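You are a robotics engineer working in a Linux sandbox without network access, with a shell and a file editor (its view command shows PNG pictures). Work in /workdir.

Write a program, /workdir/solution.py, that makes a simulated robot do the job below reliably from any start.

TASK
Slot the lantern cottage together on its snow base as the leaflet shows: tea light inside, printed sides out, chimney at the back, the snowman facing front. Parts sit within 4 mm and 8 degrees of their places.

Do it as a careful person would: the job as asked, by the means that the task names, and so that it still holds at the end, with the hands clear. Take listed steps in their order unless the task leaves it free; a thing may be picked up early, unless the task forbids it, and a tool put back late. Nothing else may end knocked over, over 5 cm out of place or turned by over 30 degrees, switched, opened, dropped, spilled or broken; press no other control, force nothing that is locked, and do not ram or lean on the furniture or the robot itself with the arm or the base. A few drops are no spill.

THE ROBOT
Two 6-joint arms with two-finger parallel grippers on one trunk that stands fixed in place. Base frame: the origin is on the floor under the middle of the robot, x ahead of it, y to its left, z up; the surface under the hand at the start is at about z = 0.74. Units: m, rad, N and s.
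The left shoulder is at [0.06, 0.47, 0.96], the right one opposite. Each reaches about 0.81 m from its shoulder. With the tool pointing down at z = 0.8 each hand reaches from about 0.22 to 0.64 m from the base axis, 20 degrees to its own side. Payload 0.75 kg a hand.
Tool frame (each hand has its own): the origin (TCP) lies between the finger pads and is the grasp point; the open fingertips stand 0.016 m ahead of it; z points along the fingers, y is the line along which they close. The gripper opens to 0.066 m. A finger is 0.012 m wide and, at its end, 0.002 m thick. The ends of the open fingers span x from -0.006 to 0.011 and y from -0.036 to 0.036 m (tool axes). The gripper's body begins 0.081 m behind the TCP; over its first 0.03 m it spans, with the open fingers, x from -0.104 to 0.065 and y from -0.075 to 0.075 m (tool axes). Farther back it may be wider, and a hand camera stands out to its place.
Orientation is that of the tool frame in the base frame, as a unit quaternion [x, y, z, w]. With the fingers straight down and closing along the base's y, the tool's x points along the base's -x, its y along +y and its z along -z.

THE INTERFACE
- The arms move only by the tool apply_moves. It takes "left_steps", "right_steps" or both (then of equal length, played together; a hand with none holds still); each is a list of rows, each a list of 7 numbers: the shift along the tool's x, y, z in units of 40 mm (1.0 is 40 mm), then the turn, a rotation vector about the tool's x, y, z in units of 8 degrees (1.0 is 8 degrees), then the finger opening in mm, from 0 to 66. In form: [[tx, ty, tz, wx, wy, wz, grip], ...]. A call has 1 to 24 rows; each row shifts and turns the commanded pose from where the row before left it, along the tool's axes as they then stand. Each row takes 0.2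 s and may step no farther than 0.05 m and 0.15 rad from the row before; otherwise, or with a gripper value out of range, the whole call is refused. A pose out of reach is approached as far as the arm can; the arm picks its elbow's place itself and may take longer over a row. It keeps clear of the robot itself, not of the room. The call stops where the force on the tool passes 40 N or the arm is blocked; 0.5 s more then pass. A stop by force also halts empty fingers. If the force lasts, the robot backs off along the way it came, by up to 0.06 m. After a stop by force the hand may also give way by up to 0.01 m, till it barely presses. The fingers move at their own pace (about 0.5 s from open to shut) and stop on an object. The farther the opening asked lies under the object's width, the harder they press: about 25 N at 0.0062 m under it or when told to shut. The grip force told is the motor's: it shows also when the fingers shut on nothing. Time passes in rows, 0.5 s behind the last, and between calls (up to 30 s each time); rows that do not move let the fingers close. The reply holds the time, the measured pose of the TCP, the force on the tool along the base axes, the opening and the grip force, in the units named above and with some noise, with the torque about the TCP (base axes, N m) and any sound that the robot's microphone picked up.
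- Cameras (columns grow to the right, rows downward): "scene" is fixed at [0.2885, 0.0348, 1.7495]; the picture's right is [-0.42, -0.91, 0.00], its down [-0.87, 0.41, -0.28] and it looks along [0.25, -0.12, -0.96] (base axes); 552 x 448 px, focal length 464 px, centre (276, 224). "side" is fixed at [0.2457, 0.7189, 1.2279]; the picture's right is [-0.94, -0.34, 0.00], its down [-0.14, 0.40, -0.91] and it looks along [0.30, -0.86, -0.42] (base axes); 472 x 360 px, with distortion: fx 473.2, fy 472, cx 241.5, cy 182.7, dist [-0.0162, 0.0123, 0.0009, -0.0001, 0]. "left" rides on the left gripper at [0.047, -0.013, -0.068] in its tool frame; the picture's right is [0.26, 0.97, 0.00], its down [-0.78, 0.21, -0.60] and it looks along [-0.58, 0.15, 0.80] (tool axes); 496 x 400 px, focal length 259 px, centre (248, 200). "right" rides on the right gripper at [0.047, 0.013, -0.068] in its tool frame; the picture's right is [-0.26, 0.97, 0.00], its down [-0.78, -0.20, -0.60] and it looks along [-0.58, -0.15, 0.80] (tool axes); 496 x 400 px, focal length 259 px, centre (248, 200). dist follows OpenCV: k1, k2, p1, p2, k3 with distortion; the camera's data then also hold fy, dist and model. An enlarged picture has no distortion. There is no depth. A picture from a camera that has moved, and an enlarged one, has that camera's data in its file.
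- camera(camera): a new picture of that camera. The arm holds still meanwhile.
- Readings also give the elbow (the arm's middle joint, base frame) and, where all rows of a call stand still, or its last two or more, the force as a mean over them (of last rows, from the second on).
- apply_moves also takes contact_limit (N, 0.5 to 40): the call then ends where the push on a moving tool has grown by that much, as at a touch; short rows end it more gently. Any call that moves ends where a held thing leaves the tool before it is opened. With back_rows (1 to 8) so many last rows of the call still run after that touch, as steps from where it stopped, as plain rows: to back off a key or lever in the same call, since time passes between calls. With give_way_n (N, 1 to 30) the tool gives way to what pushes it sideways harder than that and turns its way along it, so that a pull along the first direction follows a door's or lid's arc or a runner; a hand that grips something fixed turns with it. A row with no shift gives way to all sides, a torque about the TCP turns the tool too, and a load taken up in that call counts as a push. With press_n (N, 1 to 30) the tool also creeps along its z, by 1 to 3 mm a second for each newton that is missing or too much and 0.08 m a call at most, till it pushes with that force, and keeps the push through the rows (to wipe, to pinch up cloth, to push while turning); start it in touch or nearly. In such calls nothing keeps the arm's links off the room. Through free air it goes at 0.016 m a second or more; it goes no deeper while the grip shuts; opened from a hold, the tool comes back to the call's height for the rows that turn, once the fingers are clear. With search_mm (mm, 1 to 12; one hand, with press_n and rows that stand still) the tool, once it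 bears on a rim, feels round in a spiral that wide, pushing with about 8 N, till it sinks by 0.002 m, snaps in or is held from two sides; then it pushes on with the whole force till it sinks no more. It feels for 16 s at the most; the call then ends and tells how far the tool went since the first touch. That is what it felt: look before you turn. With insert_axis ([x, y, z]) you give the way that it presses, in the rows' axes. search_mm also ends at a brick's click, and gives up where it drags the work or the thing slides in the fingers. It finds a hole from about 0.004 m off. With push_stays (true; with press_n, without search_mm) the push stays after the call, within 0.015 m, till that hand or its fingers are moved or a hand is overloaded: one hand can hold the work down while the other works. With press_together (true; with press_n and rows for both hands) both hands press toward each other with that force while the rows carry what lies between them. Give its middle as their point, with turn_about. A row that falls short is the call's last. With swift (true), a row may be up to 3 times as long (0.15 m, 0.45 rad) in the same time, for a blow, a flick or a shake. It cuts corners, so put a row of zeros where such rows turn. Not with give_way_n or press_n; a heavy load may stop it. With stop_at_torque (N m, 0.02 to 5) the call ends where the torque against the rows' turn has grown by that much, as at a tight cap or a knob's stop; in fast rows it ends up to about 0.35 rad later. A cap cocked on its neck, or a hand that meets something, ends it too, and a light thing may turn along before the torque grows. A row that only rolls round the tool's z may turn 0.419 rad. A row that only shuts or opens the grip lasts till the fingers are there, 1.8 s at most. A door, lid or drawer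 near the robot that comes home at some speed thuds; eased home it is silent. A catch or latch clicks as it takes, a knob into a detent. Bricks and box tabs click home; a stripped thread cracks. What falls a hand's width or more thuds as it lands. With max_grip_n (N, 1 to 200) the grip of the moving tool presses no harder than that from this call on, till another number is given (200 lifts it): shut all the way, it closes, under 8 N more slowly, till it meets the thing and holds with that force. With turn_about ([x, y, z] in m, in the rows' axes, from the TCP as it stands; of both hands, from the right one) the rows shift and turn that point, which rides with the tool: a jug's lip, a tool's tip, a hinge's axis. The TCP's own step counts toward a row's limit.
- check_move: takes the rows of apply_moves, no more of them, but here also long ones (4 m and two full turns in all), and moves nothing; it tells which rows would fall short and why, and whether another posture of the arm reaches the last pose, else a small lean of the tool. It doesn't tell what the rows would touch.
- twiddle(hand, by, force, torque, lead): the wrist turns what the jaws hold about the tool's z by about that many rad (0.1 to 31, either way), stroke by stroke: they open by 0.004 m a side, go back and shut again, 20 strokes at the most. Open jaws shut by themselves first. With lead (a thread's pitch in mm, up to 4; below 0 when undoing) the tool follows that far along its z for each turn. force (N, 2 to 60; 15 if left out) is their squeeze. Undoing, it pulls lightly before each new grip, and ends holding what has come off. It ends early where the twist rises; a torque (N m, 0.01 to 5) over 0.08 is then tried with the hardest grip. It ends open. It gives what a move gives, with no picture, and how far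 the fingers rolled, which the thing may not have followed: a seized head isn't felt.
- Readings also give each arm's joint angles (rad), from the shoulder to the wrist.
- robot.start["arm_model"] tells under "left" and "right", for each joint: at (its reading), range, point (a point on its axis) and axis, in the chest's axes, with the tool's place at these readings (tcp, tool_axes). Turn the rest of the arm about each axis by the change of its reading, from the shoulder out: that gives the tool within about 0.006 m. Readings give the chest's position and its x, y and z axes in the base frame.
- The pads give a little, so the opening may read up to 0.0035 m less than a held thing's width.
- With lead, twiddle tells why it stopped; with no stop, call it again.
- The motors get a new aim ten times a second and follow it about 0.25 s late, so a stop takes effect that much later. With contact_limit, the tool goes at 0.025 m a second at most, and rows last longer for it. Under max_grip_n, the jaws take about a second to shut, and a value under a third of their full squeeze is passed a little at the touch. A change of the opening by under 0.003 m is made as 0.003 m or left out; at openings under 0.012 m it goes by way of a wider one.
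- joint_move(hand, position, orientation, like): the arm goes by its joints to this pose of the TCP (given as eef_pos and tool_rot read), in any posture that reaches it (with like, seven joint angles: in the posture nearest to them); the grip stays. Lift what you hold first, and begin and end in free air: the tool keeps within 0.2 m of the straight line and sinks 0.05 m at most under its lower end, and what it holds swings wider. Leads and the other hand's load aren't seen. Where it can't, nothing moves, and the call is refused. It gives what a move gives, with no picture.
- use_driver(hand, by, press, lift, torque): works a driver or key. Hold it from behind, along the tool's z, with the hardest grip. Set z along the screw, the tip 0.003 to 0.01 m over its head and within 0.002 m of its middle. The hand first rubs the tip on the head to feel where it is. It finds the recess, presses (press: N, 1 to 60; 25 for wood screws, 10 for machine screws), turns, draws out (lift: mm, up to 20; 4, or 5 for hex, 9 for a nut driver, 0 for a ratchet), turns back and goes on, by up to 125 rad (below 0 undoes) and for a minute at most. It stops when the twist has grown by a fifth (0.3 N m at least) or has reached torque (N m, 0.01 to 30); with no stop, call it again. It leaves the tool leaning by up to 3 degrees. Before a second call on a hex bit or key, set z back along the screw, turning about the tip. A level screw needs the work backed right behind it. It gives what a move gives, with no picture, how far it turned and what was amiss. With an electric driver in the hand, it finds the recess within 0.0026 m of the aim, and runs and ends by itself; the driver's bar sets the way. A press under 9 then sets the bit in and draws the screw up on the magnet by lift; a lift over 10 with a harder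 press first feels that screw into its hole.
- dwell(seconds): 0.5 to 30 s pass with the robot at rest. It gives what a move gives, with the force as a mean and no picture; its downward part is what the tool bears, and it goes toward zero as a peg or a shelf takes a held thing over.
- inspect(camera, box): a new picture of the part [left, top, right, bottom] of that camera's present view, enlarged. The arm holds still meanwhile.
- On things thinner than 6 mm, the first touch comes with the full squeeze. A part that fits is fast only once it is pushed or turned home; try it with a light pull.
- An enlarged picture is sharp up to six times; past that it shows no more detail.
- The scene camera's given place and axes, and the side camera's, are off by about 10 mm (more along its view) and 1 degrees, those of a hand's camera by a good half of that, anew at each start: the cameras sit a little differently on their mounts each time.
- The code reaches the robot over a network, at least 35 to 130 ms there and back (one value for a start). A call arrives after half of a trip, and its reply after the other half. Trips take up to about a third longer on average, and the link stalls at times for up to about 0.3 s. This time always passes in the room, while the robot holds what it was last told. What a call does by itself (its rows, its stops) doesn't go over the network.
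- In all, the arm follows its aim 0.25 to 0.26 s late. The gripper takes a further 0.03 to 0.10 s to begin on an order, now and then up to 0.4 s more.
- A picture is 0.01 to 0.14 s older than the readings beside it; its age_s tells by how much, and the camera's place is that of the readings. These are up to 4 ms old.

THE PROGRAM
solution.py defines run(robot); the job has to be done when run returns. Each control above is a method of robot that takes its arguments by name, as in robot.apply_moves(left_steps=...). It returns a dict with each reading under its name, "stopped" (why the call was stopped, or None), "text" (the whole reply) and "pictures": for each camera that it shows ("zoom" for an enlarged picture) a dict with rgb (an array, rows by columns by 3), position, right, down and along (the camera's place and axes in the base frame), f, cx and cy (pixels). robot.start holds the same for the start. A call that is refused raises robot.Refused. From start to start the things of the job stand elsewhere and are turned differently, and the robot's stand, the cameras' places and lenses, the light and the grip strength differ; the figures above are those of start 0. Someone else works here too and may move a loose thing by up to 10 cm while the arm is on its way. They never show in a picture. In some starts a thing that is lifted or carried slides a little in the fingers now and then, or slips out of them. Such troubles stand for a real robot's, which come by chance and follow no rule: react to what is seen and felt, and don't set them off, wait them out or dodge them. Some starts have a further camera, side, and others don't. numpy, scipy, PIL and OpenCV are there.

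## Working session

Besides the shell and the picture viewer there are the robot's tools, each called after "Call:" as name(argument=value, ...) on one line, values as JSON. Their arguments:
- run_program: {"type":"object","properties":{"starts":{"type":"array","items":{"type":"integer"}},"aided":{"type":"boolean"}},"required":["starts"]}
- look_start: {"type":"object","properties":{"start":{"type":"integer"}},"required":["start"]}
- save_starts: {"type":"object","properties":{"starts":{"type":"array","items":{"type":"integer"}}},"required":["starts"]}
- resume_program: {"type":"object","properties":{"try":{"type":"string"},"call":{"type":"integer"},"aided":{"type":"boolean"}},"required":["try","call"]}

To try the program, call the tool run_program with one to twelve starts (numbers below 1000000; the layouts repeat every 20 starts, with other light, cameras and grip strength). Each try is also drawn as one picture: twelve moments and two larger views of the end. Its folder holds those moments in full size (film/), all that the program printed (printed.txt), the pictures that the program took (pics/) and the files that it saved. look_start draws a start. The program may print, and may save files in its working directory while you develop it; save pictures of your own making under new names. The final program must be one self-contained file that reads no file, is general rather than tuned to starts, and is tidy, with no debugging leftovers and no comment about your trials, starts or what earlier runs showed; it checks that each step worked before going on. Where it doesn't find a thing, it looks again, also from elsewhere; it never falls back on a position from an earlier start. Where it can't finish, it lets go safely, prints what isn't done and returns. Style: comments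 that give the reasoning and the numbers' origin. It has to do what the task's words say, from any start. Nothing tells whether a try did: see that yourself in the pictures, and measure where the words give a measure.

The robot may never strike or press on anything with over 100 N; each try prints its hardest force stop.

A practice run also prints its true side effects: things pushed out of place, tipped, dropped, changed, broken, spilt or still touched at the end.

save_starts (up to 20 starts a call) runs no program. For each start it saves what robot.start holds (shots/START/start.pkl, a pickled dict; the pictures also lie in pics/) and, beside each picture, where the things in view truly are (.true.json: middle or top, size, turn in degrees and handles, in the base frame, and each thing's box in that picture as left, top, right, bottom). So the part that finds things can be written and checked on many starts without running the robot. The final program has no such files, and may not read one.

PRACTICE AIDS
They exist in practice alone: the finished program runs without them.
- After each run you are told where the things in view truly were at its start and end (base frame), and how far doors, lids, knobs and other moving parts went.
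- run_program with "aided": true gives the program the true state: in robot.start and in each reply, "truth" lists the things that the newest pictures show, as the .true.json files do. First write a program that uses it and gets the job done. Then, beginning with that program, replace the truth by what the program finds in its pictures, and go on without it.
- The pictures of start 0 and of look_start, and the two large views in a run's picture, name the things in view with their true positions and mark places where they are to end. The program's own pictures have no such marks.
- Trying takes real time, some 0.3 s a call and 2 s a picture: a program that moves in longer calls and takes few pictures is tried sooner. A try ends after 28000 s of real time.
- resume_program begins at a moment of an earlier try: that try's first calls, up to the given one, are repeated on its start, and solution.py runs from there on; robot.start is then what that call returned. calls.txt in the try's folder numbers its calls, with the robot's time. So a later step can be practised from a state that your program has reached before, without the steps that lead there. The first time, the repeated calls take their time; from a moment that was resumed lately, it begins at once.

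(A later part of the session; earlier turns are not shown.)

```bash
cd /workdir && cat dev/p7_scene.py
```

```text
# ---------------------------------------------------------------------------------------------
# What is known of the scene, and how pictures keep it up to date.
# ---------------------------------------------------------------------------------------------

BOARD_Z = 750.0  # the table at 740 mm and the board's 10 mm; the fits refine it
FLAT = [1, 1, 0.05, 0.05, 0.05, 1]  # the freedom of a thing that lies on a level surface
SLOTTED = [0.5, 0.5, 0.3, 0.3, 1.5, 0.5]  # and the play of a plate in a slot: mm and degrees
LOOSE_FIT = [1, 1, 1, 1.5, 1.5, 1.5]  # what a part that was let go may have moved by
SLANT = 4.4  # a 3 mm plate in its 3.6 mm slot stands upright, or has tipped this far to either side


def pointing_down(x, y, z, yaw):
    return shift(x, y, z) @ turn(Z_AXIS, yaw) @ turn(Y_AXIS, 180)


def find_board(shots):
    """The board's rough pose in the base frame: the blue field with the white base in it."""
    pitch, corner = 5, np.array([-100.0, -900.0])
    grid = np.stack(np.meshgrid(np.arange(240), np.arange(360), indexing="ij"), -1) * pitch + corner
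    ground = np.concatenate([grid, np.full((*grid.shape[:2], 1), BOARD_Z)], -1)
    votes = np.zeros(grid.shape[:2], np.float32)
    for data in shots:
        picture = Picture(data, Node(camera_pose(data)))
        points = apply(inverse(picture.camera.pose), ground)
        uv = picture.pixel(np.where(points[..., 2:] > 1, points, [1e3, 1e3, 1]))
        colours = sample(picture.smoothed(1.0), uv)
        told = picture.inside(uv) & (colours.max(-1) > 60)  # the black robot tells nothing
        wood = np.percentile(features(picture.smoothed(1.0))[..., 1], 90)  # the blue lies 0.65 under it
        votes += np.where(features(colours)[..., 1] < wood - 0.5, 1, -1) * told
    span = np.stack(np.meshgrid(*[np.arange(-90, 91) * pitch] * 2, indexing="ij"), -1)
    best = []
    for yaw in range(-30, 31, 3):
        own = span @ turn(Z_AXIS, yaw)[:2, :2]
        beyond = np.maximum(BOARD_LOW - own, own - BOARD_HIGH).max(-1)
        blue = (beyond < 0) & (np.abs(own) > (75, 122)).any(-1)
        scores = cv2.filter2D(votes, -1, np.where(blue, 1, -0.6 * (beyond < 30)).astype(np.float32),
                              borderType=cv2.BORDER_CONSTANT)
        best.append((scores.max(), yaw, *grid.reshape(-1, 2)[scores.argmax()]))
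    score, yaw, x, y = max(best)
    return shift(x, y, BOARD_Z) @ turn(Z_AXIS, yaw) if score > 1500 else None  # 6000 cells are blue


def unlikeness(error):
    """The size of a difference of features, capped; being darker counts little, as shadows do that."""
    weighted = error * np.where(error[..., :1] < 0, [0.35, 1, 1], [0.7, 1, 1])
    return np.minimum(np.linalg.norm(weighted, axis=-1), 0.5)


def on_board(points, margin=0):
    return ((points[..., :2] > BOARD_LOW - margin) & (points[..., :2] < BOARD_HIGH + margin)).all(-1)


class Part(Node):
    """A part of the kit.

    goals: its poses on its support, any of which will do. gates: the heights over the goal at
    which it meets a slot or a rim on the way down. grips: the hand's poses in its own frame.
    width: its size between the fingers.
    """

    def __init__(self, name, shape, support, goals, gates, grips, width):
        super().__init__(shape=shape, name=name)
        self.support, self.goals, self.gates, self.grips = support, goals, gates, grips
        self.width = width
        self.opening, self.release = width + 22, width + 12  # to come at it, and to leave it in a tight place
        self.corners = shape.edges().reshape(-1, 3)
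        self.middle = (self.corners.min(0) + self.corners.max(0)) / 2
        self.radius = np.ptp(self.corners, axis=0).mean() / 2
        self.lead = np.array([0, 0, self.corners[:, 2].min()])  # the point that meets a gate first
        self.vain = []  # the grips at which a hand has failed to arrive
        self.rack = None  # its pose in its rack, if it has one
        self.rests = []  # for a loose part, the ways in which it may lie on a level surface
        self.spread = np.diag(np.square(SLOTTED))  # the covariance of its pose as last seen
        self.drop = 0.0  # how far above its place it is let go
        self.slant = 0.0  # how far it is to lean toward its printed side for the time being
        self.known = self.placed = False

    def grounded(self, pose):
        return shift(z=-apply(pose, self.corners)[:, 2].min()) @ pose

    def may_rest(self, pose, yaws):
        self.rests += [turn(Z_AXIS, yaw) @ self.grounded(pose) for yaw in yaws]

    def freedom(self, mm, degrees):
        """The covariance of a loose part's pose: it lies level unless it may lean on the board's edge."""
        points = apply(self.pose, self.corners)
        level = on_board(points).all() or not on_board(points, 10).any()
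        sigmas = np.multiply(FLAT if level else 1.3, [mm, mm, mm, degrees, degrees, degrees])
        carry = adjoint(frame(self.pose[:3, :3].T, self.middle))
        return carry @ np.diag(sigmas ** 2) @ carry.T

    def stances(self):
        """The poses that it may have taken by now without leaving its place."""
        if self.name == "roof":  # it slides along its ridge
            return [self.pose @ shift(x) for x in (0, 5, -5)]
        if self.rests or isinstance(self.support, Part) and self.pose[2, 3] > RACK_TOP:  # a fir's foot holds its top
            return [self.pose]
        upright = self.pose @ turn(Y_AXIS, np.arcsin(self.pose[2, 0]) / DEG)
        return [upright @ turn(Y_AXIS, lean) for lean in (0, SLANT, -SLANT)]

    def footing(self):
        """Where its support belongs, also if that isn't there yet."""
        support = self.support
        return support.footing() @ support.goals[0] if isinstance(support, Part) else support.world()

    def error(self):
        """The shift of its middle and its turn to the nearest of its places in the leaflet."""
        places = [self.footing() @ goal @ turn(Y_AXIS, -self.slant) for goal in self.goals]
        gaps = [gap_between(self.world() @ shift(*self.middle), place @ shift(*self.middle)) for place in places]
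        return min(gaps, key=lambda gap: np.linalg.norm(gap[3:]))

    def sits(self):
        """Whether it is well within the task's 4 mm and 8 degrees of its place.

        Under the roof's weight a gable goes on tipping from about 2 degrees on, and a wall mustn't be in its way.
        """
        error = self.error()
        limit = 2.2 if "gable" in self.name else 3 if "wall" in self.name else 6
        return np.linalg.norm(error[:3]) < 3.3 and np.linalg.norm(error[3:] * [1, 1, self.name != "tea light"]) < limit


def make_parts(base):
    parts = {}

    def add(name, *more):
        parts[name] = Part(name, *more)
        return parts[name]

    def around(pose, step):
        return [pose @ turn(Z_AXIS, yaw) for yaw in range(0, 360, step)]

    def plate(name, support, goals, gates, depth):
        shape = plate_shape(name)
        # The fingertips reach so deep from its top. Leaning a little keeps the hand off the house.
        grips = [shift(z=shape.edges()[..., 2].max() - depth) @ turn(X_AXIS, lean) @ pointing_down(0, 0, FINGERTIP, yaw)
                 for lean in (0, 15, -15) for yaw in (90, -90)]
        part = add(name, shape, support, goals, gates, grips, 3)
        part.pose = part.rack = shift(*RACKS[name][:2], RACK_TOP if name in SLOTS else 3)
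        part.known = True

    def slotted(name, depth):
        x, y, yaw = SLOTS[name]
        plate(name, base, [shift(x, y, BASE_TOP) @ turn(Z_AXIS, yaw)], [TAB], depth)

    # They are listed in the leaflet's order.
    light = add("tea light", tea_light_shape(), base, around(shift(RING_X, 0, BASE_TOP), 15), [4],
                around(pointing_down(0, 0, 7 + FINGERTIP, 0), 30), 36)
    light.may_rest(np.eye(4), [0])
    for name, depth in (("door gable", 30), ("back gable", 30), ("right wall", 22), ("left wall", 22)):
        slotted(name, depth)
    # A block under the ridge, 13.7 mm deep, goes between the gables with 2 mm to spare at each end.
    roof = add("roof", roof_shape(), base, [shift(RING_X, 0, BASE_TOP + 54)], [13.7],
               around(pointing_down(1, 0, 48 + FINGERTIP, 0), 180), 3)
    roof.lead = np.array([0, 0, 28.2])
    roof.may_rest(np.eye(4), range(0, 360, 20))
    # The chimney may lie in any way, so the hand may lean from its axis by up to nearly a half turn.
    grips = [side @ shift(z=height) @ turn(Y_AXIS, lean) @ pointing_down(0, 0, FINGERTIP - depth, roll)
             for lean, height, depth in ((0, 10, 6), (55, 12.5, 4.5), (70, 12.5, 5), (90, 12.5, 6), (145, 10, 4.5))
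             for side in around(np.eye(4), 90) for roll in (0, 180)[:1 + (lean > 0)]]
    chimney = add("chimney", chimney_shape(), roof, around(shift(SOCKET_X, 0, SOCKET_TOP), 90), [PEG], grips, 16)
    # The roof lies loose on the gables. Dragged by 2 mm, it tips them over, so nothing is pushed home on it.
    roof.drop, chimney.drop = 3.0, 4.5
    chimney.rack = shift(*CHIMNEY_RACK, RACK_TOP)
    for lean, yaws in ((0, (0, 30, 60)), (180, (0, 30, 60)), (90, range(0, 360, 30))):
        chimney.may_rest(turn(Y_AXIS, lean), yaws)
    slotted("tall fir foot", 20)
    slotted("short fir foot", 17)
    for size in ("tall", "short"):
        outline = OUTLINES[size + " fir foot"]
        plate(size + " fir top", parts[size + " fir foot"], [turn(Z_AXIS, a) for a in (90, -90)],
              [outline[-3][1], outline[-1][1]], 30)
    slotted("snowman", 23)
    slotted("fence", 16)
    return parts


class Scene:
    def __init__(self, rig):
        self.rig, self.robot, self.reckoner = rig, rig.robot, rig.reckoner
        self.board, self.base = Node(shape=board_shape()), Node(shape=base_shape())
        self.parts = make_parts(self.base)

    def things(self):
        return [self.board, self.base] + [part for part in self.parts.values() if part.known]

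    def bodies(self, viewer=None):
        hands = [node for arm in self.rig.arms for node in arm.tips + arm.roots + [arm.wrist] * (arm is not viewer)]
        return self.things() + hands

    def snap(self, arm, point=None, zoom=1):
        """A picture of a hand's camera, enlarged around a point of the board's frame if one is given."""
        if zoom == 1:
            return Picture(self.robot.camera(camera=arm.side)["pictures"][arm.side], arm.camera)
        view = Picture(self.robot.start["pictures"][arm.side], arm.camera)
        half = view.size / (2 * zoom)
        middle = np.clip(view.project(point), half, view.size - half)
        box = [int(round(v)) for v in (*(middle - half), *(middle + half))]
        return Picture(self.robot.inspect(camera=arm.side, box=box)["pictures"]["zoom"], arm.camera)

    def calibrate(self, arm):
        """Finds how the camera sits relative to the fingers, from their edges at three openings."""
        spread, mount = np.diag(np.square([5, 5, 6, 0.7, 0.7, 0.7])), arm.camera.pose
        guesses = sorted(itertools.product((0, -9, 9), repeat=3), key=np.linalg.norm)
        for tip in arm.tips:
            tip.sharp = True
        for opening, zoom, reaches in ((66, 1, (24, 14, 8, 4, 3)), (36, 2.2, (14, 7, 4)), (12, 2.6, (12, 6, 4))):
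            arm.set_grip(opening)
            picture = self.snap(arm, arm.hand.pose[:3, 3], zoom).without_colours()
            results = []
            for guess in guesses:
                arm.camera.pose = mount @ shift(*guess)
                fit = Fit([picture], arm.tips + arm.roots, {arm.camera: spread}, reaches, {arm.camera: mount})
                results.append((fit.support()[0], arm.camera.pose, fit.spread(arm.camera)))
                if results[-1][0] > 0.85:
                    break
            share, mount, spread = max(results, key=lambda result: result[0])
            arm.camera.pose, guesses = mount, guesses[:1]
        for tip in arm.tips:
            tip.sharp = False
        arm.grip = 66
        return share > 0.6

    def register(self, arm, picture):
        """Fits the hand and the base to a picture. False if too few edges are where they should be."""
        expectation = self.reckoner.expect(arm)
        free = {arm.hand: expectation[2], self.base: np.multiply(FLAT, [0.4, 0.4, 1, 1, 1, 0.15])}
        prior, mount = {node: node.pose.copy() for node in free}, arm.camera.pose.copy()
        bodies = self.bodies(arm)
        fixed = [body for body in self.things() if not body.rides_on(arm.hand)]
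        sigmas = np.sqrt(np.diag(expectation[2]))
        doubt = 2.5 * picture.f * (sigmas[:2].max() / arm.camera.world()[2, 3] + sigmas[3:].max() * DEG)  # px
        near = int(6 + picture.f / 130)
        best, poses, least = None, prior, 0.5
        for search in (doubt, 2 * doubt + 2 * near):
            if search > 1.3 * near:
                roll = 2 * sigmas[5] + 1
                picture.aim_camera(bodies, int(min(search, 110)), np.linspace(-roll, roll, 2 * int(roll / 2) + 1)
                                   if roll > 2 else (0,))
                arm.hand.pose, arm.camera.pose = arm.camera.world() @ inverse(mount), mount.copy()
            rounds = (2 * near,) * int(search > 4 * near) + (near, near // 2 + 1, 3)
            fit = Fit([picture], bodies, free, rounds, prior)
            share, hits = fit.support(fixed)
            if share > least and hits > 10:
                best, poses, least = fit, {node: node.pose for node in free}, share + 0.05
            for node in free:
                node.pose = prior[node].copy()
            if least > 0.72:
                break
        for node in free:
            node.pose = poses[node]
        if best:
            change = to_six(inverse(prior[arm.hand]) @ arm.hand.pose)
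            self.reckoner.learn(arm, expectation, change, best.spread(arm.hand))
        return best is not None

    def look(self, arm, point=None, zoom=1):
        """Takes a picture and fits the hand to it; if that fails, the whole view, and then with more doubt."""
        for attempt in range(3):
            picture = self.snap(arm, point, 1 if attempt else zoom)
            if self.register(arm, picture):
                return picture
            if attempt or zoom == 1:
                self.reckoner.doubt_board(6, 1)
        raise Trouble("the board isn't seen where it should be")

    def scenery(self, arm, part):
        """All but this part, as things that only hide it or stand behind it."""
        return [Node(body.world(), None, body.shape, sharp=False) for body in self.bodies(arm) if body is not part]

    def measure(self, picture, arm, part, guesses, spread):
        """Fits a part from each guess of its pose and keeps the best. Returns its support."""
        bodies, near, results = self.scenery(arm, part) + [part], int(6 + picture.f / 130), []
        for guess in guesses:
            part.pose = guess
            share, hits = Fit([picture], bodies, {part: spread}, (near, near // 2 + 1, 3)).support()
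            results.append((share * np.sqrt(hits) * (1 if results else 1.1), share, hits, part.pose))
        _, share, hits, part.pose = max(results, key=lambda result: result[0])
        return share, hits

    def examine(self, arm, part, guesses, spread, point=None, zoom=1):
        """Places the hand by all else in a new picture, and then measures the part in it."""
        part.sharp = False
        try:
            picture = self.look(arm, point, zoom)
        finally:
            part.sharp = True
        return self.measure(picture, arm, part, guesses, spread)

    def check(self, arm, part):
        """Looks whether a part that was put in its place sits there."""
        share, _ = self.examine(arm, part, part.stances(), LOOSE_FIT)
        part.placed = share > 0.42 and part.sits()
        return part.placed

    def strangers(self, picture, arm, radius):
        """Places around the board where the picture shows something that no model explains.

        Returns them, the likeliest first, with the picture's colour cast.
        """
        error, owners = picture.misfit(self.bodies(arm))
        pixels = np.stack(np.meshgrid(*[np.arange(n, dtype=float) for n in picture.size]), -1)
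        ground = picture.at_height(pixels, 0.5 * radius)
        near = ((ground[..., :2] > BOARD_LOW - 58) & (ground[..., :2] < BOARD_HIGH + [0, 90])).all(-1)
        near &= cv2.dilate((owners >= len(self.things())).astype(np.uint8), np.ones((25, 25), np.uint8)) == 0
        odd, cast = np.zeros(near.shape, np.uint8), np.zeros(3)
        for index in (-1, 1, 0):  # the table, the base and the board, each against its own usual look
            own = near & (owners == index)
            if own.sum() > 500:
                cast = np.median(error[own], axis=0)
                odd[own] = unlikeness(error[own] - cast) > 0.22
        size = radius * picture.f / picture.camera.world()[2, 3]
        odd = cv2.morphologyEx(odd, cv2.MORPH_OPEN, np.ones((5, 5), np.uint8))  # thinner streaks are edges
        heat, places = cv2.GaussianBlur(odd.astype(np.float32), (0, 0), 0.6 * size), []
        while heat.max() > 0.22 and len(places) < 4:
            v, u = np.unravel_index(heat.argmax(), heat.shape)
            places.append(ground[v, u])
            cv2.circle(heat, (int(u), int(v)), int(2.5 * size), 0, -1)
        return places, cast

    def identify(self, picture, arm, part, place, cast):
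        """Tries each way in which the part may rest near a place. True if the best explains the picture."""
        size = part.radius * picture.f / picture.camera.world()[2, 3]
        picture, others = picture.around(place, 3.5 * size + 10), self.scenery(arm, part)
        without = unlikeness(picture.misfit(others, cast)[0])
        results = []

        def rate(freedom, favour=1.0):
            fit = Fit([picture], others + [part], {part: freedom}, (int(0.2 * size) + 4, int(0.1 * size) + 3, 4, 3))
            error, owners = picture.misfit(others + [part], cast)
            gain = (without - unlikeness(error))[owners == len(others)].sum() / (np.pi * size ** 2)
            share, hits = fit.support()
            results.append((favour * gain * share * (hits > 12), share, part.pose, fit.spread(part)))

        def lay(rest, point):
            middle = apply(rest, part.middle)
            seen = picture.at_height(picture.project(point), middle[2])
            floor = 0 if on_board(seen) else TABLE_Z
            seen = picture.at_height(picture.project(point), middle[2] + floor)
            part.pose = shift(*(seen - middle)[:2], floor) @ rest
            return seen[2]

        before = part.pose
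        if part.rack is not None and np.linalg.norm(place - part.rack[:3, 3]) < 25:
            part.pose = part.rack
            rate(SLOTTED, 1.3)  # it would look much the same standing where the rack is, but can't
        for rest in part.rests:
            height = lay(rest, place)
            marks = [mark for mark in picture.marks([self.board, part]) if mark[0] is part]
            if marks:
                move, _, centre = picture.best_shift(marks, int(0.8 * size))
                ends = picture.at_height(np.array([centre, centre + move]), height)
                part.pose = shift(*(ends[1] - ends[0])) @ part.pose
                rate(part.freedom(4, 8))
        # Some of its ways look much alike, so all get a try where the edges fitted best.
        _, share, pose, _ = max(results + [(0, 0, None, None)], key=lambda result: result[1])
        if share > 0.55 and len(part.rests) > 1:
            for rest in part.rests:
                lay(rest, apply(pose, part.middle))
                rate(part.freedom(4, 8))
        score, share, pose, spread = max(results + [(0, 0, None, None)], key=lambda result: result[0])
        part.known = score > 0.025 and share > 0.55
        part.pose, part.spread = (pose, spread) if part.known else (before, part.spread)
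        return part.known

    def search(self, picture, arm, part):
        places, cast = self.strangers(picture, arm, part.radius)
        return any(self.identify(picture, arm, part, place, cast) for place in places)

    def obstacles(self, ignore=()):
        """A search tree of the surfaces that stand up from the board."""
        points = np.concatenate([apply(body.world(), body.shape.points()) for body in self.things()
                                 if body not in ignore])
        return cKDTree(points[points[:, 2] > 1])

    def hull(self, arm, opening, held=()):
        """Points on the gripper and on what it holds, in its own frame."""
        points = [arm.wrist.shape.points(10)] + [apply(part.pose, part.shape.points()) for part in held]
        for sign, tip, root in zip((1, -1), arm.tips, arm.roots):
            points += [node.shape.points() + (0, sign * opening / 2, 0) for node in (tip, root)]
        return np.concatenate(points)


def room(tree, pose, points, enough=25):
    """How far the points of a body in this pose keep from the obstacles, up to enough."""
    return min(tree.query(apply(pose, points), distance_upper_bound=enough)[0].min(), enough)


def headroom(pose, points):
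    """How far the points of a body in this pose keep above the board and the table."""
    points = apply(pose, points)
    return (points[:, 2] - np.where(on_board(points, 2), 0, TABLE_Z)).min()
```

```bash
cd /workdir && cat dev/p8_skills.py
```

```text
# ---------------------------------------------------------------------------------------------
# Handling the parts.
# ---------------------------------------------------------------------------------------------

MARGIN = 17.0  # kept from everything on the way: the readings' errors and the arm's lag
HOVER = 3.0  # over a slot's mouth for the last look


class Hands:
    def __init__(self, scene):
        self.scene, self.rig = scene, scene.rig

    def held(self, arm):
        return [part for part in self.scene.parts.values() if part.parent is arm.hand]

    def route(self, arm, joints, goal, hull, tree, margin):
        """A way that rises as far as the things on it demand, swings over and comes down to the goal, or None."""
        reckoner = self.rig.reckoner
        here = reckoner.hand_at(arm, joints)

        def clear(posture):
            pose = reckoner.hand_at(arm, posture)
            return (headroom(pose, hull) > margin + 5 and room(tree, pose, hull, margin + 1) > margin
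                    and not arm.barred(pose))

        rises = range(0, 260, 15)
        starts = {up: reckoner.joints_for(arm, shift(z=up) @ here, joints) for up in rises}
        ends = {up: arm.posture(shift(z=up) @ goal) for up in rises}
        starts, ends = ({up: posture for up, posture in own.items() if posture is not None and clear(posture)}
                        for own in (starts, ends))
        shares = np.linspace(0, 1, 33)[1:-1][np.argsort(np.arange(1, 32) % 4 > 0, kind="stable")]  # coarse ones first
        for up, down in sorted(itertools.product(starts, ends), key=lambda pair: sum(pair) + 0.2 * max(pair)):
            if all(clear(starts[up] + (ends[down] - starts[up]) * share) for share in shares):
                path = arm.line(shift(z=up) @ here, start=joints) if up else [joints]
                path += arm.swing(path[-1], ends[down])[1:]
                return path + (arm.line(goal, start=path[-1])[1:] if down else [])
        return None

    def travel(self, arm, goal):
        held = self.held(arm)
        tree, hull = self.scene.obstacles(held), self.scene.hull(arm, max(arm.opening, arm.grip), held)
        for margin in (MARGIN, 0.6 * MARGIN):
            path = self.route(arm, arm.joints, goal, hull, tree, margin)
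            if path:
                return arm.follow(path)
        raise Trouble(f"there is no clear way for the {arm.side} arm")

    def park(self, arm):
        """Out to its own side, where it hides nothing and the other arm has room."""
        spot = inverse(self.rig.reckoner.board) @ pointing_down(300, arm.link.shoulder[1] * 0.95, BOARD_Z + 230, 0)
        if np.linalg.norm(gap_between(arm.hand.pose, spot)[:3]) > 40:
            self.travel(arm, spot)

    def make_way(self, arm, goal):
        """Parks the other arm if this one is to work near it."""
        other = self.rig.arms[1 - arm.index]
        if (other.hand.pose[1, 3] - goal[1, 3]) * np.sign(other.link.shoulder[1]) < 270:
            self.park(other)

    def vantage(self, arm, point, height, tilt, yaws):
        """A pose from which the camera sees a point clear of the fingers, 15 degrees off the tool's axis."""
        for above, yaw in itertools.product((height, height - 30, height - 60), yaws):
            pose = shift(*point) @ turn(Z_AXIS, yaw) @ turn(Y_AXIS, -tilt) @ pointing_down(0, 0, above, 0)
            pose = pose @ shift(0.28 * (above + 68) - 47)  # the camera sits at 47 and -68 mm in the tool's frame
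            if arm.posture(pose) is not None:
                return pose
        return None

    def view(self, point, height=250, arms=None, tilt=0, yaws=(0, 30, -30, 60, -60, 90, -90)):
        """Brings the nearer camera over a point of the board. Returns its arm, or None if out of reach."""
        world = apply(self.rig.reckoner.board, point)
        for arm in arms or sorted(self.rig.arms, key=lambda arm: np.linalg.norm(arm.link.shoulder - world)):
            pose = self.vantage(arm, point, height, tilt, np.multiply(yaws, -np.sign(arm.link.shoulder[1])))
            if pose is not None:
                self.make_way(arm, pose)
                arm.grip = 0 if self.held(arm) else 66
                self.travel(arm, pose)
                return arm
        return None

    def find(self, part):
        """Looks for a loose part, first where it was last known to be and then ever farther off."""
        small = part.radius < 15
        last = apply(part.pose, part.middle) * (1, 1, 0)
        grid = [np.array([x, y, 0.0]) for x in (-150, -20, 90) for y in np.linspace(-300, 300, 5 if small else 3)]
        spots, aimed = [last] + sorted(grid, key=lambda spot: np.linalg.norm(spot - last)), False
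        part.known = False
        while spots:
            spot = spots.pop(0)
            arm = self.view(spot)
            if arm is None:
                continue
            picture = self.scene.look(arm)
            if small:
                picture = self.scene.snap(arm, spot, 2.3)
            if self.scene.search(picture, arm, part):
                if aimed or picture.inside(picture.project(apply(part.pose, part.corners)), -5).all():
                    return
                spots.insert(0, apply(part.pose, part.middle))  # the border cuts it off: aim at it
                part.known, aimed = False, True
        raise Trouble(f"the {part.name} is nowhere to be seen")

    def choose(self, arm, part, targets, lift):
        """The grip and the target that the arm reaches with the most room around the gripper, or None."""
        tree, wrist = self.scene.obstacles([part]), arm.wrist.shape.points()
        hulls = self.scene.hull(arm, part.opening), self.scene.hull(arm, part.release)

        def rating(pose, hull, rise, least):
            """None if the hand can't be there."""
            fingers = min(room(tree, pose, hull, 12), 12 if headroom(pose, hull) > 0 else -1)
            body = min(room(tree, pose, wrist), headroom(pose, wrist))
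            if fingers < least or body < 7:
                return None
            postures = [arm.posture(shift(z=up) @ pose) for up in (0, rise)]
            if any(joints is None for joints in postures):
                return None
            roll, forearm = postures[0][5], postures[0][3]
            strain = 0.01 * (abs(roll) + abs(roll - arm.joints[5])) + 0.04 * abs(forearm) + 25 * (1 + pose[2, 2])
            return fingers + min(body, 15) + 0.2 * body - strain

        if part.parent is not None:  # it is in a hand already
            grip = inverse(part.pose)
            ratings = [rating(target @ grip, hulls[1], lift, 0) for target in targets]
            options = [(value, k) for k, value in enumerate(ratings) if value is not None and part.parent is arm.hand]
            return (grip, targets[max(options)[1]]) if options else None
        options = []
        for grip in part.grips:
            first = rating(part.world() @ grip, hulls[0], 60, 1) if (part.world() @ grip)[2, 2] < -0.75 else None
            if first is not None:
                for target in targets:
                    last = rating(target @ grip, hulls[1], lift, 0) if (target @ grip)[2, 2] < 0.1 else None
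                    if last is not None:
                        failures = sum(grip is vain for vain in part.vain)
                        options.append((first + last - 30 * failures, len(options), grip, target))
        for _, _, grip, target in sorted(options, reverse=True)[:8]:
            load = np.r_[self.scene.hull(arm, part.width), apply(inverse(grip), part.shape.points())]
            if self.route(arm, arm.posture(part.world() @ grip), shift(z=lift) @ target @ grip, load, tree, MARGIN):
                return grip, target
        return None

    def grasp(self, arm, part, grip):
        """Comes over a part, looks how it stands by now, and shuts the fingers on it."""
        self.make_way(arm, part.world())
        arm.grip = part.opening
        part.vain.append(grip)
        self.travel(arm, part.world() @ grip @ shift(z=-45))
        part.vain.pop()
        before = part.pose
        spread = part.spread + (part.freedom(1.5, 2) if part.rests else 0)
        if self.scene.examine(arm, part, part.stances(), spread)[0] < 0.45:
            part.pose = before
            raise Lost(f"the {part.name} isn't where it was")
        goal = part.world() @ grip
        arm.follow(arm.line(goal, 10))
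        miss = gap_between(arm.hand.pose, goal)
        if np.abs(miss[:2]).max() > 1.8 or abs(miss[2]) > 2.5:
            arm.settle(np.zeros(3), goal[:3, 3], 1.4, 3)
        arm.set_grip(0)
        part.attach(arm.hand)
        # The pads square it up and centre it; it keeps what they leave free.
        part.pose = to_pose(to_six(part.pose @ grip) * [1, 0, 1, 0, 1, 0]) @ inverse(grip)
        part.placed = False

    def take(self, arm, part, grip):
        if part.parent is None:
            self.grasp(arm, part, grip)
            arm.follow(arm.line(shift(z=30) @ arm.hand.pose, 8))
        self.check_hold(arm, part, fresh=True)

    def recover(self, part, lost):
        """After a trouble: backs the hands off whatever they were at, and sees whether the part is still held."""
        for arm in self.rig.arms:
            if arm.hand.pose[2, 3] < 140 and arm.posture(shift(z=50) @ arm.hand.pose) is not None:
                arm.relax()
                self.back_off(arm)
            if part.parent is arm.hand:
                try:
                    self.check_hold(arm, part, fresh=True)
                    lost = False
                except Lost:
                    arm.set_grip(66)
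                    part.attach(None)
                    lost = True
        part.known = part.known and not lost

    def check_hold(self, arm, part, point=None, zoom=1, fresh=False):
        """Measures the held part. It may slide and turn between the pads; across them it stays as first seen."""
        carry = adjoint(inverse(part.pose))
        sigmas = [1.5, 0.3, 2, 0.4, 1.5, 0.5] if fresh else [1.5, 0.1, 3, 0.1, 2, 0.1]
        guesses = [shift(*arm.hand.pose[2, :3] * -slid) @ part.pose for slid in (0, 6)]
        share, hits = self.scene.examine(arm, part, guesses, carry @ np.diag(np.square(sigmas)) @ carry.T, point, zoom)
        # The opening tells of a wide part; a plate is no thicker than the pads give.
        if not (abs(arm.opening - part.width + 1.5) < 3.5 if part.width > 6 else share > 0.35 or hits > 14):
            raise Lost(f"the {part.name} isn't in the hand")

    def let_go(self, arm, part):
        if not part.drop:
            arm.relax()
        arm.set_grip(part.release)
        part.attach(None)
        self.back_off(arm)

    def back_off(self, arm):
        arm.follow(arm.line(shift(z=50) @ arm.hand.pose, 14))

    def lower(self, arm, point, floor, reach):
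        """Sinks the hand until a point of it is at the floor or stalls. True if within reach of the floor."""
        def left():
            return apply(arm.hand.pose, point)[2] - floor

        owed = 0.0  # commanded but not gone, which presses with about 1.5 N a mm
        while left() > 1 and owed < (3 if left() < reach else 7.5):
            before = left()
            step = min(before + 1.5, 9 if owed < 3 else 3)
            arm.sink(point, step)
            owed = max(owed + step - (before - left()), 0)
        return left() < reach

    def ease_in(self, arm, point, gate, floor):
        """Sinks a point of the hand through a gate with hardly a push. False if it stalls on the rim."""
        for height, least in ((gate - 3.2, 1.7), (floor, 2.6)):  # a chamfer lets it go 1.3 mm in vain
            arm.sink(point, max(apply(arm.hand.pose, point)[2] - height, 0.5))
            if apply(arm.hand.pose, point)[2] > gate - least:
                return False
        return True

    def seat(self, arm, part, place, gates):
        """Lowers the held part through the gates until it sits at the place, and lets go."""
        def above(height):
            return shift(z=height) @ place.world() @ inverse(part.pose)

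        def check_support():
            if isinstance(place.parent, Part) and not self.scene.check(arm, place.parent):
                raise Trouble(f"the {place.parent.name} has left its place")

        self.make_way(arm, place.world())
        entry = max(gates[0], GABLE[1][1] * ("wall" in part.name))  # a wall must first pass the gables
        self.travel(arm, above(entry + 13))
        self.check_hold(arm, part)
        check_support()
        path = arm.line(above(entry + HOVER + 3), 6)
        if entry > gates[0]:
            path += arm.line(above(gates[0] + HOVER + 3), 8, path[-1])[1:]
        arm.follow(path)
        for gate, stop in zip(gates, [gate + HOVER + 3 for gate in gates[1:]] + [part.drop]):
            for offset in ((0, 0), (0, 0), (0, 1.3), (0, -1.3), (1, 0), (-1, 0), (0, 2.6), (0, -2.6)):
                mouth = apply(place.world(), part.lead + gate * Z_AXIS)
                self.check_hold(arm, part, mouth, 1 if part.name == "roof" else 2.5)
                point, floor = apply(part.pose, part.lead), mouth[2] - gate + stop
                arm.settle(point, apply(place.world(), part.lead + (*offset, gate + HOVER)), 0.6 if part.drop else 0.8)
                if (self.ease_in(arm, point, mouth[2], floor) if part.drop
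                        else self.lower(arm, point, floor, max(0.55 * (gate - stop), 2.5))):
                    break
                arm.follow(arm.line(above(gate + HOVER + 4), 4), learn=False)
                check_support()
            else:
                raise Trouble(f"the {part.name} doesn't go in")
        self.stand(arm, part, place.world())

    def stand(self, arm, part, target):
        """Lets go of a part that sits at the target; a plate that isn't as it should lean is tipped so first."""
        target = target @ turn(Y_AXIS, -part.slant)
        if not part.rests and abs(to_six(inverse(target) @ part.world())[4]) > 1.2:
            lifted = shift(z=part.world()[2, 3] - target[2, 3] + 0.5)
            arm.follow(arm.line(lifted @ target @ inverse(part.pose), 3), learn=False)
        self.let_go(arm, part)
        part.pose, part.spread = target, np.diag(np.square(SLOTTED))

    def set_down(self, arm, part, target):
        """Puts the held part down on a free place of the board."""
        self.make_way(arm, target)
        self.travel(arm, shift(z=20) @ target @ inverse(part.pose))
        self.check_hold(arm, part)
        arm.follow(arm.line(shift(z=5) @ target @ inverse(part.pose), 6))
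        self.lower(arm, np.zeros(3), arm.hand.pose[2, 3] - headroom(part.world(), part.corners), 3)
        self.let_go(arm, part)
        part.known = False  # it is to be seen afresh how it came to rest

    def rack_grip(self, arm, move):
        """Where this hand holds the board while it slides: at one of the racks, clear of the parts."""
        options, hull = [], self.scene.hull(arm, 30)
        everything = self.scene.obstacles([self.scene.board])
        for name, (x, y, width) in RACKS.items():
            if y * arm.link.shoulder[1] < 0:
                continue
            part = self.scene.parts[name]
            others = everything if part.placed else self.scene.obstacles([self.scene.board, part])
            for yaw, lean in itertools.product((90, -90), (0, 12, 24)):
                tips = shift(x, y + np.sign(y) * width / 4 * (lean > 0), 4) @ turn(X_AXIS, -lean * np.sign(y))
                grip = tips @ pointing_down(0, 0, FINGERTIP, yaw)
                postures = [arm.posture(place @ grip @ shift(z=-back))
                            for place in (np.eye(4), move) for back in (0, 90)]
                if all(joints is not None for joints in postures):
                    space = min(room(others, grip, hull), room(everything, grip, arm.wrist.shape.points()), 18)
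                    # Racks far apart steer best, and near the board's middle line they twist it least.
                    liking = abs(y) / 40 - abs(x + 20) / 50 - lean / 8 - abs(postures[0][5]) / 100
                    if space > 4:
                        options.append((space + liking, len(options), grip))
        if not options:
            raise Trouble(f"the {arm.side} hand reaches no rack to slide the board by")
        return max(options)[2]

    def slide(self, goal):
        """Slides the board to a pose in the base frame, with a rack in each hand."""
        reckoner, arms = self.rig.reckoner, self.rig.arms
        grips = {arm: self.rack_grip(arm, inverse(reckoner.board) @ goal) for arm in arms}
        for arm in sorted(arms, key=lambda arm: abs(arm.hand.pose[1, 3])):  # the one over the middle first
            arm.grip = 32
            self.travel(arm, grips[arm] @ shift(z=-75))
            self.scene.look(arm)
        self.rig.together({arm: arm.line(grips[arm] @ shift(z=-12), 14) for arm in arms})
        self.rig.together({arm: arm.line(grips[arm], 4) for arm in arms})
        self.rig.set_grips(0)
        holds = {arm: arm.hand.pose.copy() for arm in arms}

        def moved():
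            """How the board has moved, as the fingertips tell."""
            (a, b), (c, d) = ([apply(pose, [0, 0, FINGERTIP - 5]) for pose in poses]
                              for poses in (holds.values(), [arm.hand.pose for arm in arms]))
            rot = turn(Z_AXIS, wrap(heading(d - c) - heading(b - a)))
            return shift(*((c + d) / 2 - apply(rot, (a + b) / 2))[:2]) @ rot

        # The soft joints trail their aims under the board's drag, so each leg leads by what the last lacked.
        whole = gap_between(np.eye(4), inverse(reckoner.board) @ goal) * [1, 1, 0, 0, 0, 1]
        legs = int(np.linalg.norm(whole[:2]) / 80) + 1
        leads = {arm: arm.sag.copy() for arm in arms}
        paths = {arm: [arm.joints] for arm in arms}
        try:
            for leg in range(legs + 2):
                shares = np.linspace(min(leg / legs, 1), min((leg + 1) / legs, 1), 8 if leg < legs else 4)[1:]
                rows = {}
                for arm in arms:
                    path = paths[arm] = paths[arm][-1:]
                    for share in shares:
                        path.append(reckoner.joints_for(arm, to_pose(whole * share) @ holds[arm], path[-1]))
                        if path[-1] is None:
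                            raise Trouble(f"the {arm.side} arm can't follow the board")
                    before = arm.lag()
                    rows[arm] = arm.rows_to([arm.link.forward(joints + before + (leads[arm] - before) * min(k / 3, 1))[0]
                                             for k, joints in enumerate(path) if k])
                self.rig.play(rows)
                for arm in arms:
                    leads[arm] = arm.sag + np.clip(leads[arm] - arm.sag + 0.6 * (paths[arm][-1] - arm.joints), -6, 6)
                if leg >= legs - 1 and np.abs(to_six(moved()) - whole).max() < 6:
                    break
        finally:
            self.rig.play({arm: arm.rows_to([arm.link.forward(arm.joints + arm.sag)[0]] * 2) for arm in arms})
            reckoner.board = reckoner.board @ moved()
            reckoner.doubt_board(4, 0.7)
            self.rig.set_grips(32)
            self.rig.together({arm: arm.line(arm.hand.pose @ shift(z=-85), 16) for arm in arms})
        for arm in arms:
            self.scene.look(arm)
```

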